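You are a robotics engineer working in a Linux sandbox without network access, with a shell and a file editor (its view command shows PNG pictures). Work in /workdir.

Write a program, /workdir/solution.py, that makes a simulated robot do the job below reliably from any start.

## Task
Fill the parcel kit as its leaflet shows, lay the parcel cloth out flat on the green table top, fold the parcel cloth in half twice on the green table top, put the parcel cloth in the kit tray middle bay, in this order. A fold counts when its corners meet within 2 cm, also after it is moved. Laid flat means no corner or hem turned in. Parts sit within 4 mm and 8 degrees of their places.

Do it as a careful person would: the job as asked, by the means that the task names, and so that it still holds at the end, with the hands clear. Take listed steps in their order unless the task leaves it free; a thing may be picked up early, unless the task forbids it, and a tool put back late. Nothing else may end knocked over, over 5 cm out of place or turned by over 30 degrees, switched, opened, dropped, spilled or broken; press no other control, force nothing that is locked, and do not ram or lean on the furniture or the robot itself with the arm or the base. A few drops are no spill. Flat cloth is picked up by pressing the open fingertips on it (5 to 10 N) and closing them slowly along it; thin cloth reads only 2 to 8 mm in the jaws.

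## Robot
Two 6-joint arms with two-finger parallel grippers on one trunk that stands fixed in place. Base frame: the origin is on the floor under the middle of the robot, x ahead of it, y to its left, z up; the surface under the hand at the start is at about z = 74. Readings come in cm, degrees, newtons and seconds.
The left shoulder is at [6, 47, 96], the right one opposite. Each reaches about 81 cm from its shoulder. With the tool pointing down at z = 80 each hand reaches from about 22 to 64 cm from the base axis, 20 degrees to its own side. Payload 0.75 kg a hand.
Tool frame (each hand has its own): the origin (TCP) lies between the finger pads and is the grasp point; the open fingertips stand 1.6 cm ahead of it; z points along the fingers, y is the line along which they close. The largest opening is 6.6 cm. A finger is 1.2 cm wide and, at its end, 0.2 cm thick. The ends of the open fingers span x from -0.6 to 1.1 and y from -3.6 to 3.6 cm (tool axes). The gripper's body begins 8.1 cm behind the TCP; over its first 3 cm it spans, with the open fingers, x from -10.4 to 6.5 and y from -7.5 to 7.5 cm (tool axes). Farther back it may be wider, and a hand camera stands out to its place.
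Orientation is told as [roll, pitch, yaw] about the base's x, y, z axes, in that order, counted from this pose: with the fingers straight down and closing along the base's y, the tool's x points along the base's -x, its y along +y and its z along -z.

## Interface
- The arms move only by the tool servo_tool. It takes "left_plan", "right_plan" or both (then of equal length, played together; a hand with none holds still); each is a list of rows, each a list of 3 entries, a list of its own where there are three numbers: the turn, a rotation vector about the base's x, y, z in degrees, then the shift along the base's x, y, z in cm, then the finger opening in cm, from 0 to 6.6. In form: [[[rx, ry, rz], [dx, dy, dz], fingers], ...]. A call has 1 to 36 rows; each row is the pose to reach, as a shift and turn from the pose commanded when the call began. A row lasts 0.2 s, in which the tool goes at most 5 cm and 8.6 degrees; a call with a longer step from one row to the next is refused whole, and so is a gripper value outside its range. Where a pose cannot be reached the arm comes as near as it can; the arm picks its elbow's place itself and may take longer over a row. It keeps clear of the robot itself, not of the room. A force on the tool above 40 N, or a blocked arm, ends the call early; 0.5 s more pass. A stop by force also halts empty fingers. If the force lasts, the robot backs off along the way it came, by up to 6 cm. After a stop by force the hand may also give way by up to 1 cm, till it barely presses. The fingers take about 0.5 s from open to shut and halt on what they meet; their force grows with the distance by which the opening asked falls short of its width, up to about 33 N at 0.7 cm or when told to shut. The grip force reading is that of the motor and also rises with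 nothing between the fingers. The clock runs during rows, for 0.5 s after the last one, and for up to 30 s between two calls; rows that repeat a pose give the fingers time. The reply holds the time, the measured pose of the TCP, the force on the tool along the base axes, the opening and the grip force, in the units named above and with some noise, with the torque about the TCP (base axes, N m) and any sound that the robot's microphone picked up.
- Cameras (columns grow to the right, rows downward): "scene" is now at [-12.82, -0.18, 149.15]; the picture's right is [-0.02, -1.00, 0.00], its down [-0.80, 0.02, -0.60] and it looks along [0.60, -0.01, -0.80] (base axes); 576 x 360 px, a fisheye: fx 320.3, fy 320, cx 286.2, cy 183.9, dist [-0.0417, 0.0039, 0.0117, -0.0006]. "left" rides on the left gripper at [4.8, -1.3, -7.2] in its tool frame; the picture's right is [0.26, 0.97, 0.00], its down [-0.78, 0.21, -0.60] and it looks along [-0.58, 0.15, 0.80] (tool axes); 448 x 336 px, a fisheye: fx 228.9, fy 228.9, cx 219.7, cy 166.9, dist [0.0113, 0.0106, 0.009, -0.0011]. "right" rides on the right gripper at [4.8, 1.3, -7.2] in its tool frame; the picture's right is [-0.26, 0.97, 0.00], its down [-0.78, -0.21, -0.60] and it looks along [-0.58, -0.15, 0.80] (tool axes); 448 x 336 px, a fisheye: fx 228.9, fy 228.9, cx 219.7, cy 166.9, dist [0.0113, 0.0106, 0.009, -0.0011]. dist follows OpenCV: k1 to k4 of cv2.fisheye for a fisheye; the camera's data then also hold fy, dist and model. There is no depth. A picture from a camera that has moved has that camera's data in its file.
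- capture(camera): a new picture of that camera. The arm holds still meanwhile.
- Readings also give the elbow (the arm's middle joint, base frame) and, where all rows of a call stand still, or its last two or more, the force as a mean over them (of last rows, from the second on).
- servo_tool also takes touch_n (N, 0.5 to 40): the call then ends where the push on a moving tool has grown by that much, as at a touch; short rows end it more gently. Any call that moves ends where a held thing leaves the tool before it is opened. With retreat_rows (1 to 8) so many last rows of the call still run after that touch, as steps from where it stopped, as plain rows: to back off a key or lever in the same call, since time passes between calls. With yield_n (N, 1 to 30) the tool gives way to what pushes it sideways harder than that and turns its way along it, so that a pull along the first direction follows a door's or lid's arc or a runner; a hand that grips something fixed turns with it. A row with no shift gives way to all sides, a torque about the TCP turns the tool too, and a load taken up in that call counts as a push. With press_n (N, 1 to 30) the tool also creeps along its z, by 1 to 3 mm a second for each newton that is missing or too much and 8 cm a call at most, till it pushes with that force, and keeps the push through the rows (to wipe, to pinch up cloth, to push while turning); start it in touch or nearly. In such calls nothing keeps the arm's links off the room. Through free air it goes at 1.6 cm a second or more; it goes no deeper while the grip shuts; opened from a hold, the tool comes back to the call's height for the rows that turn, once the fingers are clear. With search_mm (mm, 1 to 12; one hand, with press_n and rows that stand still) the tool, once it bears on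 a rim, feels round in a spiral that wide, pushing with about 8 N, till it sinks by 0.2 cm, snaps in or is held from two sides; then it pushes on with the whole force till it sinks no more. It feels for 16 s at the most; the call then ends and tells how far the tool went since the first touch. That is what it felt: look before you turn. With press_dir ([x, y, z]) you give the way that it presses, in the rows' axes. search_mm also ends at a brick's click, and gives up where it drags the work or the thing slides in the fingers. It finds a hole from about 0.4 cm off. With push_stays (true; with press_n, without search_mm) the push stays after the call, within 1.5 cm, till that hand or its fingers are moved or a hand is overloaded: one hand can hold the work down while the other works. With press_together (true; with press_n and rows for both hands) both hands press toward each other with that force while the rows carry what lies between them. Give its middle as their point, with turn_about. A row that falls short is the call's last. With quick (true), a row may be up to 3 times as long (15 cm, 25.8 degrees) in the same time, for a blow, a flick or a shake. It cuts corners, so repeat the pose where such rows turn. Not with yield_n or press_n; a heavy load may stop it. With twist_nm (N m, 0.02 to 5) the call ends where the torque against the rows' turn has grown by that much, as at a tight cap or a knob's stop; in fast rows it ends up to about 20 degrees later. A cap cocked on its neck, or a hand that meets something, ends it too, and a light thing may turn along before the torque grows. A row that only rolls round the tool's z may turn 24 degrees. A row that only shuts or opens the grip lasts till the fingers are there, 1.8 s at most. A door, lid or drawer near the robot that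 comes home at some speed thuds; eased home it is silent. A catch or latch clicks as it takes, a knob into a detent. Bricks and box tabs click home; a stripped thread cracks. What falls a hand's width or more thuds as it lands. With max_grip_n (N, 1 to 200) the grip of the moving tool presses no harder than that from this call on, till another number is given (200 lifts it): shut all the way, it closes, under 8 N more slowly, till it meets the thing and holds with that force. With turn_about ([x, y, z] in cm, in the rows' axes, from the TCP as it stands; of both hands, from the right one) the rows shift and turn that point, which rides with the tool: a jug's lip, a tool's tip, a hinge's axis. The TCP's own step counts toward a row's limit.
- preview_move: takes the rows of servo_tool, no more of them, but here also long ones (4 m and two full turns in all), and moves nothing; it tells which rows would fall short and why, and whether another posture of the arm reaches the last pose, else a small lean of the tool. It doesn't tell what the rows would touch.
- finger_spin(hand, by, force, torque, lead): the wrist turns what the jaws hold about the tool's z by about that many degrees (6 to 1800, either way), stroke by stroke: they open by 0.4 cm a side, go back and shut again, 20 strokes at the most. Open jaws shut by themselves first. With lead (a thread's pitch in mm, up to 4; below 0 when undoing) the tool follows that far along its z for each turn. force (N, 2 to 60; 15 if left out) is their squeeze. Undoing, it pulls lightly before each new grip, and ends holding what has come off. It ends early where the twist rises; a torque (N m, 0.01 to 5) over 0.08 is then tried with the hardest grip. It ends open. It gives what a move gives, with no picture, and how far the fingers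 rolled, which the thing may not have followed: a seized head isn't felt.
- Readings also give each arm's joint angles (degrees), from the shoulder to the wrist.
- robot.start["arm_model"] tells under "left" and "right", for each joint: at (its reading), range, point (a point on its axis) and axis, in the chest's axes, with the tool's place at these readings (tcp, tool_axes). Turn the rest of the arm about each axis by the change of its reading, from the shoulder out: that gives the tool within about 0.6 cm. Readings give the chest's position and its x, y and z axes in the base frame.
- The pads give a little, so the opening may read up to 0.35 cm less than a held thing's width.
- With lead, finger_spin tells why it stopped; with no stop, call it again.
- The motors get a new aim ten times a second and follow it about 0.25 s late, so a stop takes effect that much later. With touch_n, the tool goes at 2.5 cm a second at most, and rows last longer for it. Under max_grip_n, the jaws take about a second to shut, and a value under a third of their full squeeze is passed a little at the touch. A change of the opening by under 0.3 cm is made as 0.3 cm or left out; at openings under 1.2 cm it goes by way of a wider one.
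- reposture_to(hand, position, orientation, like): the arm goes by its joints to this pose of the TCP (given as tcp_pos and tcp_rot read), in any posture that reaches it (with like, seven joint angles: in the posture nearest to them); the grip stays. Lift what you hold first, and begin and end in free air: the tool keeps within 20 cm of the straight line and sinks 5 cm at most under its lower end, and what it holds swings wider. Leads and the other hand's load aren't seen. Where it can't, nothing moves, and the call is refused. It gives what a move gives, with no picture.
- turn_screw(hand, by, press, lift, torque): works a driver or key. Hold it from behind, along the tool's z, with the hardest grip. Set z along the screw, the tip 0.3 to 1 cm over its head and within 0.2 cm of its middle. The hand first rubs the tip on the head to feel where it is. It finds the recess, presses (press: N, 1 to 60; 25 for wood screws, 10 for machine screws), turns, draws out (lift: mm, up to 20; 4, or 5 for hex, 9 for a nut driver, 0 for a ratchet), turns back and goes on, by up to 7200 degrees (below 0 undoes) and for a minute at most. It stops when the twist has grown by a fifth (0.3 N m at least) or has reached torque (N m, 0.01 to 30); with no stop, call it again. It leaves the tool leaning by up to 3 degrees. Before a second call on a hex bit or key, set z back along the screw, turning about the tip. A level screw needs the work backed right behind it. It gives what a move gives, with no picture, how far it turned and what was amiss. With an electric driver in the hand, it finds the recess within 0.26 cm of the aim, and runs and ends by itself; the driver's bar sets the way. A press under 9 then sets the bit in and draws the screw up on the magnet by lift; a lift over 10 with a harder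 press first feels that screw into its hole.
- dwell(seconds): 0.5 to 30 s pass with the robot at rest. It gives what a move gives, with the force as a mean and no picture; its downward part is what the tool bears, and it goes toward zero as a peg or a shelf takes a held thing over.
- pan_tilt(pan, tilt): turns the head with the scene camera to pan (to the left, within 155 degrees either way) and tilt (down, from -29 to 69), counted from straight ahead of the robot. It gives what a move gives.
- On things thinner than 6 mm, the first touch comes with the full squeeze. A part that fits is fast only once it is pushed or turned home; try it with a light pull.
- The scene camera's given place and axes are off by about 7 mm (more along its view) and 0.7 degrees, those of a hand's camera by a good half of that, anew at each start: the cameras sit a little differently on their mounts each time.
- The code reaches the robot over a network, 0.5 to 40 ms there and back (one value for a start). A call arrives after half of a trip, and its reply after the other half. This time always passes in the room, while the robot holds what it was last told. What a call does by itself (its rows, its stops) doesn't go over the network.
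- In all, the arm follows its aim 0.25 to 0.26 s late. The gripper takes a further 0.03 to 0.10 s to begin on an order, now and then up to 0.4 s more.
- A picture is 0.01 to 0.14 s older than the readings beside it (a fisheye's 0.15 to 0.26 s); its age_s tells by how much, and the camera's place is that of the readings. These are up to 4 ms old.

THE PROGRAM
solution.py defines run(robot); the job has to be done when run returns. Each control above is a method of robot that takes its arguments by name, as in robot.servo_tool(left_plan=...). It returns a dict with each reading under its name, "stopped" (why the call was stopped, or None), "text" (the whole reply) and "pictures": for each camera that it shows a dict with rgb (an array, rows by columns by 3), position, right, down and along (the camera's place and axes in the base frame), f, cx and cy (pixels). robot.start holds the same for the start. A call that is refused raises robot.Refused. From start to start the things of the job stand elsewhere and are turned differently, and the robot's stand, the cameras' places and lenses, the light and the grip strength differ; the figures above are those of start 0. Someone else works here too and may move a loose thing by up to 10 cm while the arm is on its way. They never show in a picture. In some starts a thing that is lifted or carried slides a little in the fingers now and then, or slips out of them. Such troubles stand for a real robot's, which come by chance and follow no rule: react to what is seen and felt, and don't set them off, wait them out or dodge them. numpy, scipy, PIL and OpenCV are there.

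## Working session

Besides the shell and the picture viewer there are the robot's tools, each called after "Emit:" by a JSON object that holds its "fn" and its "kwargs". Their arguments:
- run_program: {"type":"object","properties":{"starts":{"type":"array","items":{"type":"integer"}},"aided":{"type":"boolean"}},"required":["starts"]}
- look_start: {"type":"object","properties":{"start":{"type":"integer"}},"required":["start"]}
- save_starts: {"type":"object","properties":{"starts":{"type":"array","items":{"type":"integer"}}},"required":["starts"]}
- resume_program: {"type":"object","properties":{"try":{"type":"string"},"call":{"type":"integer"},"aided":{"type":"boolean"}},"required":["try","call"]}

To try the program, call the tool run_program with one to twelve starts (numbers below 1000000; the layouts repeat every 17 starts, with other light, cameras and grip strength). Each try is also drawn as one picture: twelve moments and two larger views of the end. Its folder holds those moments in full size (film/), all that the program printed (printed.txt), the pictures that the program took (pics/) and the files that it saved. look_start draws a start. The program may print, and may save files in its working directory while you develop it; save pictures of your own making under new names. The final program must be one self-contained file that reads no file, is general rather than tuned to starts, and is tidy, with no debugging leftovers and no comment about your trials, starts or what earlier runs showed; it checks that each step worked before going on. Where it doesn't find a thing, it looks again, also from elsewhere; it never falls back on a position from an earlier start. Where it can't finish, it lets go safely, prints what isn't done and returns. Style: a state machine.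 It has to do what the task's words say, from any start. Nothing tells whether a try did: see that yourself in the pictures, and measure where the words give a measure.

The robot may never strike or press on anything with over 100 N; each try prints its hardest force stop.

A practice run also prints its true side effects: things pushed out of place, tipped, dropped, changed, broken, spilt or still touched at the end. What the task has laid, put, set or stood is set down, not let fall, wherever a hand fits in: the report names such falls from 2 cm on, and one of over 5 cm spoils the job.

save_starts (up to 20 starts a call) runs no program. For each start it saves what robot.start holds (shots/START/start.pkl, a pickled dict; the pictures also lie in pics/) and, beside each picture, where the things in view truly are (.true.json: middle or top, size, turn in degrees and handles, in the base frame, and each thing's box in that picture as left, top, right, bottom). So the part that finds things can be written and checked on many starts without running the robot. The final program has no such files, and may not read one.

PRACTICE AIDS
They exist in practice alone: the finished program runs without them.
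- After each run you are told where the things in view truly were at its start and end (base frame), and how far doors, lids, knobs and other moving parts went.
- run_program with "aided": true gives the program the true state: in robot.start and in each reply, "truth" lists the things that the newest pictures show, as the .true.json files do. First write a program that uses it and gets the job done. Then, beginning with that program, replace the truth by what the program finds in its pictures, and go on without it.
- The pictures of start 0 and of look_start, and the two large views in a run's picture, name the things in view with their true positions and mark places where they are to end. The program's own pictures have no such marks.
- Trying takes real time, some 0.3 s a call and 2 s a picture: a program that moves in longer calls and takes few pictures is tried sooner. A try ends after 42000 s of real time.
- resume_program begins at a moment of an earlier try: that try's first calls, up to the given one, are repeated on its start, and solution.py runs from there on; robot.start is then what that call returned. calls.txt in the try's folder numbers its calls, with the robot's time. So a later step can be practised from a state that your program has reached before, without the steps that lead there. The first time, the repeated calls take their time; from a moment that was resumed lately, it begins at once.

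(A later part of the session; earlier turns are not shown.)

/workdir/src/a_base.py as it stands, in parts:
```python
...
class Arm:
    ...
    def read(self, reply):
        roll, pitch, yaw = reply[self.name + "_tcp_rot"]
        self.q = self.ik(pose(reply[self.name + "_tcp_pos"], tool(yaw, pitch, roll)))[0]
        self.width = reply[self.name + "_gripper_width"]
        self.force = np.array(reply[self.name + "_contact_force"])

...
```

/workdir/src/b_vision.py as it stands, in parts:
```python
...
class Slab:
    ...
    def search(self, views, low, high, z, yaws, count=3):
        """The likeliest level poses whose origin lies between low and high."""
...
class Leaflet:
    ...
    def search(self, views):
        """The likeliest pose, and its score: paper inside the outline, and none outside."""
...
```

```bash
cd /workdir && cat > dev/t38.py <<'EOF'
import glob,re,sys
for d in sorted(glob.glob('/workdir/runs/'+sys.argv[1]+'_start*')):
    L=open(d+'/log.txt').read().splitlines(); last=None
    for i,l in enumerate(L):
        if ' TRUE look' in l: last=l
        if '] shape' in l and last:
            o=float(re.search(r'open ([\d.]+)',last)[1])
            if o>float(sys.argv[2]): print(d[-11:],l.split('] shape')[0][1:].split()[0],l.split('shape')[1].replace(' sure 1.00',''),'|',last.split('open')[1].split('max')[0])
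EOF
python3 dev/t38.py '01[4-7]' 0.92 | cut -c1-230
```

```text
014_start20 331  [29.05 41.29 29.19 40.65] area 0.98 depths -0.23 1.46 tips (0.22 0.61 0.86 1.04) |  0.98 top 75.30 d01 28.3 d32 28.5 d03 40.6 d12 41.6 
014_start20 357  [29.22 40.01 28.11 41.54] area 0.97 depths -1.08 0.54 tips (0.61 0.75 1.35 0.95) |  0.96 top 75.30 d01 28.9 d32 29.0 d03 41.3 d12 39.4 
014_start20 383  [28.   40.99 28.19 41.02] area 0.95 depths -1.33 2.03 tips (1.89 0.66 0.38 1.38) sure 0.99 |  0.93 top 76.10 d01 28.8 d32 26.6 d03 40.1 d12 40.8 
014_start20 402  [29.06 40.19 28.   41.14] area 0.96 depths -0.41 0.63 tips (1.34 0.46 0.87 0.61) |  0.95 top 75.20 d01 28.6 d32 28.5 d03 41.1 d12 40.1 
014_start21 346  [28.11 41.04 29.57 39.37] area 0.96 depths -0.25 0.51 tips (0.21 0.68 1.12 0.36) sure 0.86 |  0.94 top 75.30 d01 28.2 d32 28.3 d03 39.4 d12 41.6 
014_start21 374  [29.6  41.14 28.81 41.15] area 0.98 depths -0.12 0.76 tips (0.25 0.93 0.85 0.61) |  0.97 top 74.90 d01 28.1 d32 29.2 d03 41.4 d12 40.0 
014_start22 382  [30.13 40.61 28.31 39.79] area 0.93 depths -0.58 1.44 tips (0.39 0.51 1.35 3.51) sure 0.72 |  0.94 top 76.30 d01 27.7 d32 29.3 d03 36.8 d12 41.7 
014_start22 414  [28.97 40.85 28.58 41.49] area 0.98 depths -0.58 0.93 tips (0.54 0.54 0.33 1.07) sure 0.69 |  0.97 top 74.90 d01 28.9 d32 29.4 d03 40.5 d12 40.5 
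014_start24 394  [28.52 39.54 29.44 41.33] area 0.97 depths -0.80 0.93 tips (0.72 1.22 0.59 1.27) |  0.96 top 75.10 d01 28.4 d32 29.4 d03 40.8 d12 39.4 
014_start24 416  [28.75 39.91 28.43 40.16] area 0.95 depths -0.89 0.84 tips (0.13 0.40 0.73 1.06) |  0.96 top 75.20 d01 28.4 d32 29.0 d03 41.0 d12 39.8 
014_start24 442  [28.98 41.88 28.69 39.21] area 0.96 depths -0.35 1.52 tips (0.67 0.50 0.64 0.10) |  0.95 top 75.40 d01 28.4 d32 28.5 d03 39.3 d12 41.6 
014_start29 479  [29.79 41.95 28.69 40.64] area 0.99 depths -0.35 0.97 tips (1.13 1.05 1.35 0.25) |  0.96 top 75.40 d01 28.5 d32 29.2 d03 40.1 d12 41.4 
014_start31 441  [29.1  41.83 29.1  41.83] area 0.95 depths -0.00 1.03 tips (0.44 0.74 1.21 2.12) sure 0.70 |  0.96 top 74.90 d01 28.1 d32 29.1 d03 40.3 d12 41.5 
015_start34 422  [29.34 41.84 29.72 41.81] area 1.01 1.02 depths -0.23 0.81 tips (1.08 0.62 1.55 1.09) sure 0.92 |  0.98 top 75.30 d01 27.5 d32 29.3 d03 39.8 d12 39.7 
015_start37 376  [29.41 40.95 28.41 41.24] area 0.98 0.98 depths -0.52 0.49 tips (0.90 0.48 0.96 1.26) sure 0.82 |  0.97 top 75.40 d01 27.5 d32 29.4 d03 39.6 d12 41.4 
015_start37 395  [29.37 40.97 28.52 41.23] area 0.98 0.98 depths -0.47 0.39 tips (0.97 0.46 0.94 1.39) sure 0.82 |  0.97 top 75.40 d01 27.5 d32 29.4 d03 39.6 d12 41.4 
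015_start37 414  [29.36 40.92 28.55 41.18] area 0.97 0.98 depths -0.47 0.44 tips (1.00 0.44 0.85 1.36) sure 0.82 |  0.97 top 75.40 d01 27.5 d32 29.4 d03 39.6 d12 41.4 
015_start39 429  [29.96 41.8  29.86 40.94] area 1.00 1.02 depths -0.35 1.11 tips (0.23 1.01 0.36 2.16) sure 0.91 |  0.97 top 75.80 d01 24.1 d32 29.4 d03 40.0 d12 41.4 
015_start39 461  [29.82 41.48 28.76 41.3 ] area 1.00 1.00 depths -0.12 0.46 tips (0.51 1.24 0.35 0.32) sure 0.82 |  0.97 top 75.00 d01 28.9 d32 29.2 d03 40.8 d12 40.6 
015_start39 480  [30.07 41.3  28.72 41.16] area 1.00 1.00 depths -0.13 0.59 tips (0.74 1.45 0.36 0.23) sure 0.83 |  0.97 top 75.00 d01 28.9 d32 29.2 d03 40.8 d12 40.6 
015_start39 500  [30.1  41.26 28.7  41.13] area 1.00 1.00 depths -0.15 0.57 tips (0.79 1.54 0.39 0.16) sure 0.82 |  0.97 top 75.00 d01 28.9 d32 29.2 d03 40.8 d12 40.6 
015_start39 520  [30.23 41.22 28.63 41.3 ] area 1.00 1.01 depths -0.15 0.70 tips (0.87 1.41 0.47 0.30) sure 0.83 |  0.97 top 75.00 d01 28.9 d32 29.2 d03 40.8 d12 40.6 
015_start39 540  [30.09 41.21 28.71 41.19] area 1.00 1.00 depths -0.17 0.61 tips (0.75 1.43 0.36 0.29) sure 0.82 |  0.97 top 75.00 d01 28.9 d32 29.2 d03 40.8 d12 40.6 
015_start41 401  [29.41 41.5  27.22 40.94] area 0.95 0.97 depths -0.26 1.48 tips (0.14 0.33 0.36 26.89) |  0.93 top 76.30 d01 27.0 d32 29.1 d03 36.1 d12 41.2 
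015_start42 365  [29.34 53.3  29.76 52.54] area 1.02 1.29 depths -0.05 11.95 tips (0.90 0.83 12.13 31.59) sure 0.68 |  0.97 top 74.80 d01 28.7 d32 29.3 d03 40.8 d12 41.3 
015_start42 403  [30.13 41.36 29.79 41.57] area 1.01 1.03 depths -0.26 0.78 tips (1.20 0.34 0.53 0.85) sure 0.90 |  0.99 top 75.20 d01 28.8 d32 29.7 d03 41.2 d12 41.4 
015_start44 428  [31.27 41.79 31.27 40.87] area 1.01 1.07 depths -0.11 2.51 tips (1.85 0.54 0.41 2.33) sure 0.93 |  0.98 top 75.60 d01 28.3 d32 29.5 d03 40.3 d12 41.5 
015_start44 450  [31.13 40.86 30.88 41.82] area 0.99 1.06 depths -0.35 2.99 tips (2.08 0.40 0.36 3.71) sure 0.93 |  0.96 top 75.50 d01 27.6 d32 29.1 d03 41.0 d12 40.5 
015_start44 482  [31.6  41.58 31.49 41.19] area 1.02 1.08 depths -0.23 2.64 tips (2.54 0.70 0.59 2.08) sure 0.93 |  0.99 top 75.50 d01 28.2 d32 29.4 d03 40.9 d12 41.0 
015_start44 514  [31.71 41.57 31.6  41.2 ] area 1.02 1.08 depths -0.24 2.71 tips (2.42 0.81 0.88 2.07) sure 0.93 |  0.99 top 75.50 d01 28.2 d32 29.4 d03 40.9 d12 40.9 
015_start46 448  [27.65 38.82 28.92 41.51] area 0.94 0.94 depths -0.70 1.73 tips (28.16 0.71 0.73 0.46) |  0.93 top 75.90 d01 26.5 d32 28.9 d03 39.4 d12 39.6 
015_start50 381  [29.69 40.67 28.87 41.59] area 0.92 1.00 depths -0.49 0.40 tips (0.77 0.22 1.04 5.06) sure 0.70 |  0.95 top 74.90 d01 25.7 d32 29.5 d03 39.9 d12 41.5 
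015_start50 414  [30.2  40.71 28.38 41.99] area 1.00 1.00 depths -0.17 0.59 tips (0.97 0.75 0.33 0.89) |  0.98 top 75.20 d01 28.3 d32 29.4 d03 41.5 d12 40.5 
016_start51 416  [30.41 42.3  28.04 42.05] area 1.01 1.02 depths -0.85 0.99 tips (0.94 0.95 0.81 0.95) sure 0.96 |  0.96 top 75.80 d01 26.2 d32 29.4 d03 40.6 d12 39.1 
016_start51 451  [29.66 42.37 29.54 41.99] area 1.03 1.03 depths -0.80 0.40 tips (1.38 0.59 29.15 0.95) |  0.98 top 75.20 d01 27.4 d32 29.0 d03 40.4 d12 39.1 
016_start51 484  [29.98 41.83 29.1  40.5 ] area 0.99 1.01 depths -0.35 0.45 tips (2.16 0.86 29.46 1.10) |  0.96 top 75.60 d01 27.1 d32 29.0 d03 38.4 d12 39.7 
016_start51 528  [29.81 41.59 29.   41.96] area 1.01 1.02 depths -0.19 0.42 tips (0.59 0.67 1.64 1.04) sure 0.93 |  0.98 top 75.40 d01 27.9 d32 29.4 d03 40.7 d12 40.2 
016_start52 464  [29.63 41.77 29.1  41.03] area 0.99 1.01 depths -0.10 1.16 tips (0.26 0.51 28.23 0.97) |  0.98 top 75.30 d01 27.6 d32 29.6 d03 40.8 d12 40.8 
016_start52 492  [28.67 40.74 29.52 40.95] area 0.96 0.98 depths -1.22 3.34 tips (2.96 0.61 3.55 0.59) |  0.95 top 75.90 d01 24.0 d32 29.2 d03 39.1 d12 40.4 
016_start52 523  [30.07 41.33 28.26 41.24] area 0.98 1.00 depths -0.20 0.67 tips (1.12 0.77 28.12 1.33) |  0.97 top 75.40 d01 26.6 d32 29.6 d03 38.9 d12 41.1 
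016_start59 364  [28.89 52.26 29.39 51.06] area 1.00 1.25 depths -0.13 10.46 tips (0.46 0.58 10.56 30.69) sure 0.68 |  0.96 top 75.10 d01 28.9 d32 28.9 d03 39.9 d12 41.6 
016_start59 439  [29.8  49.44 28.98 49.95] area 1.02 1.21 depths -0.09 8.60 tips (0.61 1.04 8.43 30.46) sure 0.69 |  0.98 top 75.10 d01 29.0 d32 29.2 d03 41.3 d12 40.6 
016_start59 475  [29.65 41.35 29.2  41.23] area 1.00 1.01 depths -0.11 0.44 tips (0.67 0.68 28.73 0.60) sure 0.96 |  0.98 top 76.40 d01 28.3 d32 29.4 d03 41.3 d12 39.8 
016_start59 508  [30.38 50.41 30.23 49.87] area 1.01 1.26 depths -0.11 9.00 tips (1.76 0.66 9.74 30.65) sure 0.85 |  0.98 top 75.50 d01 28.7 d32 28.8 d03 38.3 d12 40.7 
017_start68 225  [29.52 41.78 29.92 41.83] area 1.01 1.03 depths -0.33 0.72 tips (0.52 0.72 1.06 1.07) |  0.98 top 75.00 d01 29.2 d32 29.3 d03 41.2 d12 40.7 
017_start69 221  [35.11 40.34 35.11 40.24] area 0.96 1.17 depths -0.22 5.83 tips (0.51 5.44 5.72 29.40) |  0.94 top 76.00 d01 24.3 d32 29.2 d03 38.0 d12 40.8 
017_start71 213  [27.71 41.32 29.58 41.43] area 0.97 0.98 depths -0.26 0.80 tips (0.49 0.16 0.31 0.92) sure 0.97 |  0.96 top 75.60 d01 27.4 d32 29.1 d03 41.5 d12 40.5 
017_start72 168  [29.94 40.49 29.18 41.29] area 0.98 1.00 depths -0.77 1.45 tips (2.36 0.67 1.90 0.65) |  0.97 top 75.50 d01 27.0 d32 29.1 d03 38.9 d12 41.5 
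```

```bash
cd /workdir && python3 - <<'EOF'
from PIL import Image
import glob
L=[('016_start59',364),('016_start59',439),('016_start59',475),('016_start59',508),('015_start42',365),('015_start44',482),('016_start51',451),('016_start52',464),('016_start52',523),('017_start68',225),('017_start71',213),('017_start72',168)]
W=Image.new('RGB',(390*4,390*3))
for k,(r,n) in enumerate(L):
    f=glob.glob(f'runs/{r}/dbg/{n:04d}_top.jpg')
    if f: W.paste(Image.open(f[0]),(390*(k%4),390*(k//4)))
W.save('pics/a.png')
EOF
```

```text
(no output)
```

View /workdir/pics/a.png

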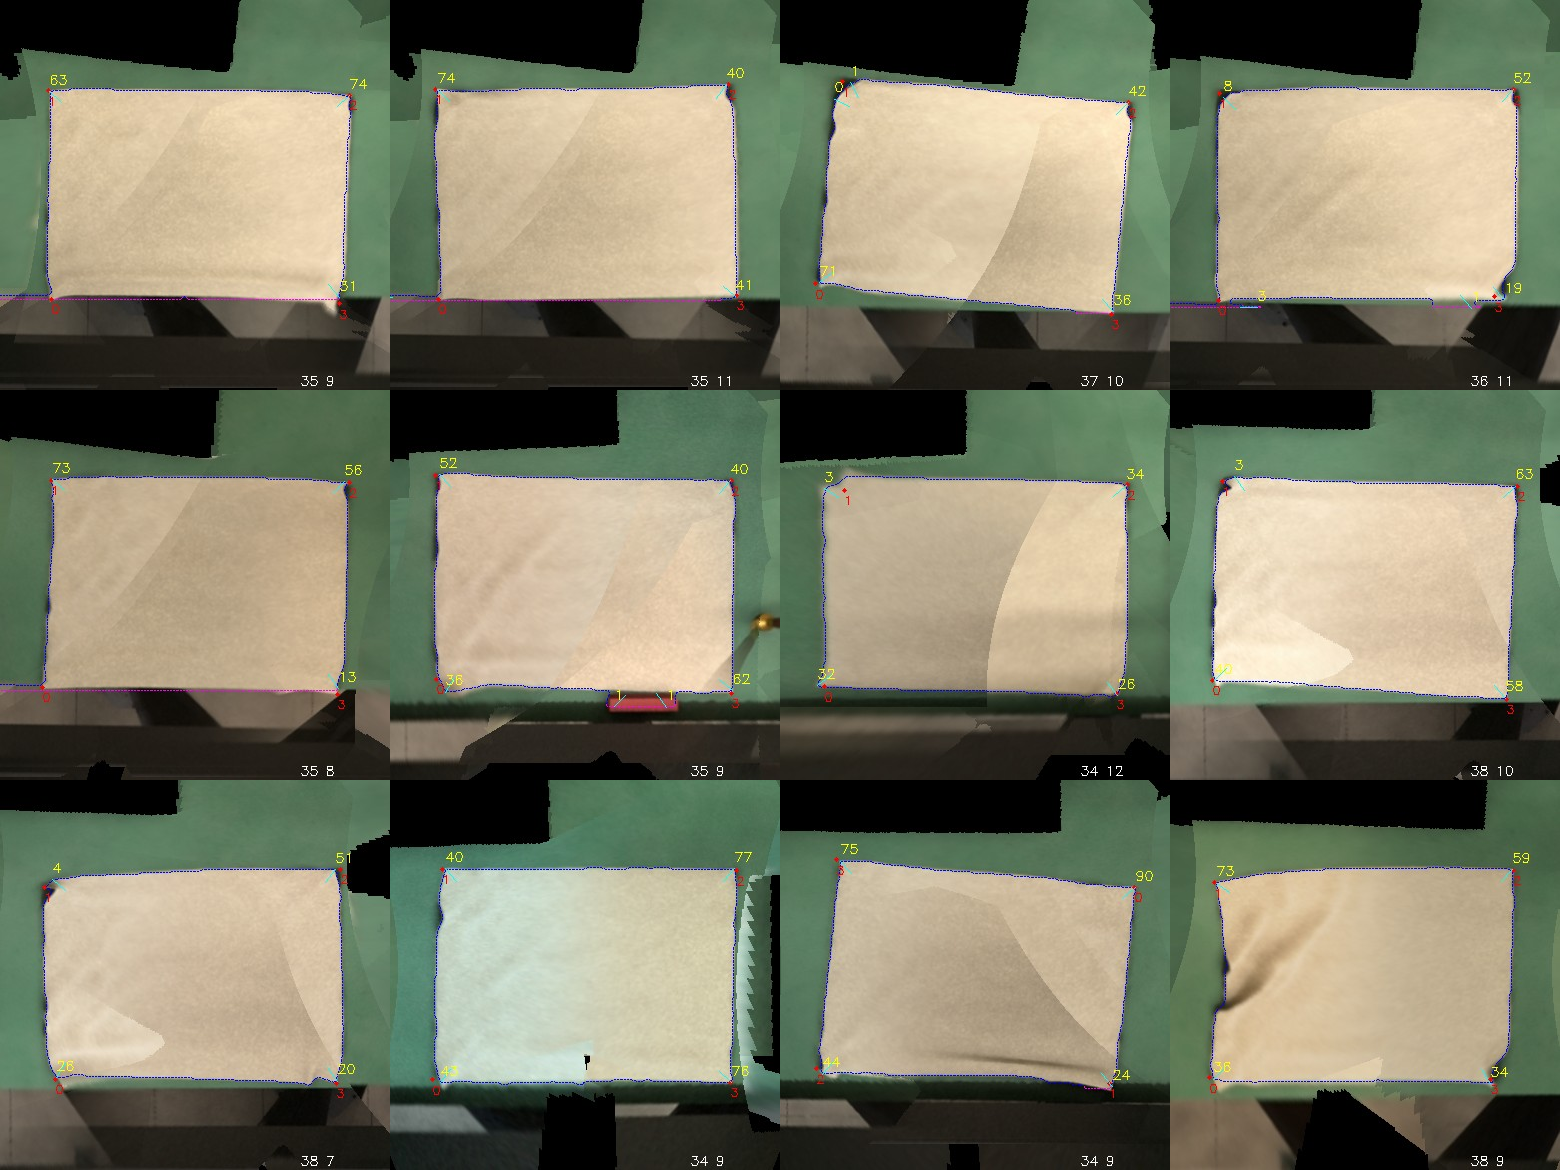

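```bash
cd /workdir && ls runs/020_start71/keep runs/020_start71/dbg | tr '\n' ' '; cat dev/cv.py; cat dev/m.py; python3 dev/m.py 020_start71 4 1 '02[4-7]*left' '024*right' '027*right' '028*right' '029*right'
```

```text
runs/020_start71/dbg: 0245_v-left.jpg 0246_v-right.jpg 0252_taken-left.jpg 0253_taken-scene.jpg 0255_aim-left.jpg 0256_aim-scene.jpg 0258_landed-left.jpg 0259_landed-scene.jpg 0262_folded-left.jpg 0263_folded-scene.jpg 0270_wiped-left.jpg 0271_wiped-scene.jpg 0274_v-left.jpg 0275_v-right.jpg 0276_top.jpg 0276_v-scene.jpg 0279_v-right.jpg 0285_s-taken-right.jpg 0286_s-taken-scene.jpg 0289_s-hanging-right.jpg 0290_s-hanging-scene.jpg 0292_s-landed-right.jpg 0293_s-landed-scene.jpg 0296_stowed-right.jpg 0297_stowed-scene.jpg 0302_patted-right.jpg 0303_patted-scene.jpg  runs/020_start71/keep: ck0241.pkl ck0271.pkl ck0276.pkl view0245_v-left.pkl view0246_v-right.pkl view0252_taken-left.pkl view0253_taken-scene.pkl view0255_aim-left.pkl view0256_aim-scene.pkl view0258_landed-left.pkl view0259_landed-scene.pkl view0262_folded-left.pkl view0263_folded-scene.pkl view0270_wiped-left.pkl view0271_wiped-scene.pkl view0274_v-left.pkl view0275_v-right.pkl view0276_v-scene.pkl view0279_v-right.pkl view0285_s-taken-right.pkl view0286_s-taken-scene.pkl view0289_s-hanging-right.pkl view0290_s-hanging-scene.pkl view0292_s-landed-right.pkl view0293_s-landed-scene.pkl view0296_stowed-right.pkl view0297_stowed-scene.pkl view0302_patted-right.pkl view0303_patted-scene.pkl # helpers to look at kept cloth views offline
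import sys,glob,pickle; sys.path.insert(0,'/workdir/dev')
import dbg; dbg.ECHO[0]=True
from lib import *
from cam import mont
def load(f):
    d=pickle.load(open(f,'rb')); v=View.__new__(View); v.__dict__.update(rgb=d['rgb'],lens=d['lens'],frame=d['frame'],hidden=d['hidden'],reference=d['reference'],maps=None,floor=0.0); v.d=d
    t=next((t for t in d['truth'] if t['name']=='parcel cloth'),None); v.C=apply(d['bias'],np.array(t['own_corners'])) if t else None; v.name=f.split('/')[-3][-9:]+' '+f.split('/')[-1][4:-4]; return v
def views(run,pat): return [load(f) for f in sorted(glob.glob(f'/workdir/runs/{run}/keep/view*_{pat}.pkl'))]
def ortho(v,c,half=22,step=.1,h=.1,mark=True):
    g=np.arange(half,-half,-step); P=on_table(mesh(g+c[0],g+c[1]),h).reshape(len(g),len(g),3)
    m=v.pixel(P).astype(np.float32); im=cv2.remap(v.rgb,m[...,0],m[...,1],cv2.INTER_LINEAR)
    if mark and v.C is not None:
        for k,p in enumerate(v.C):
            p=v.eye+(p-v.eye)*(TABLE+h-v.eye[2])/(p[2]-v.eye[2]); u=(int((c[1]+half-p[1])/step),int((c[0]+half-p[0])/step)); cv2.circle(im,u,3,(255,0,0),-1); cv2.putText(im,str(k),(u[0]+4,u[1]-4),0,.5,(255,0,0),1)
    return im
def masked(vs,leaf):
    for v in vs:
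        for p in LEAFLET.pieces(): v.hide(apply(leaf,p),2)
        for p in TRAY.pieces(): v.hide(apply(v.d['tray'],p),2)
    return vs
def show(o,vs,c,H=27,marks=()):
    st=H/195; g=np.arange(H,-H,-st); P=on_table(mesh(g+c[0],g+c[1]),.15).reshape(len(g),len(g),3); acc=0;w=0
    for v in vs:
        k=v.sees(P)*(1/norm(P-v.eye))**8; acc=acc+k[...,None]*ortho(v,c,H,st,.15,False); w=w+k
    im=np.ascontiguousarray(np.uint8(acc/(w[...,None]+1e-40))[:390,:390]); U=lambda p:(int(round((c[1]+H-p[1])/st)),int(round((c[0]+H-p[0])/st)))
    for p,s in zip(o.rim,o.sure): cv2.circle(im,U(p),0,(0,0,255) if s else (255,0,255))
    if getattr(vs[0],'C',None) is not None:
        for p in vs[0].C: cv2.circle(im,U(p),3,(255,0,0),-1)
    for k in o.corners()[:6]:
        cv2.line(im,U(k.point),U(k.point+2.3*turn(2,k.inward)[:,0]),(0,255,255),1); cv2.putText(im,'%d'%(100*k.score),U(k.point+(1,0,0)),0,.45,(255,255,0),1)
    for p in marks: cv2.drawMarker(im,U(p),(255,255,255),0,8)
    return im
# usage: m.py run cols scale pattern...   montage of dbg pictures
import sys,glob; sys.path.insert(0,'/workdir/dev')
from cam import *
run,cols,scale=sys.argv[1],int(sys.argv[2]),float(sys.argv[3])
fs=[f for p in sys.argv[4:] for f in sorted(glob.glob(f'/workdir/runs/{run}/{p}' if '/' in p else f'/workdir/runs/{run}/dbg/*{p}*'))]
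mont([np.array(Image.open(f).convert('RGB')) for f in fs],cols,'/workdir/pics/a.png',scale,[f.split('/')[-3][-8:]+' '+f.split('/')[-1] for f in fs]);print(len(fs))
14
```

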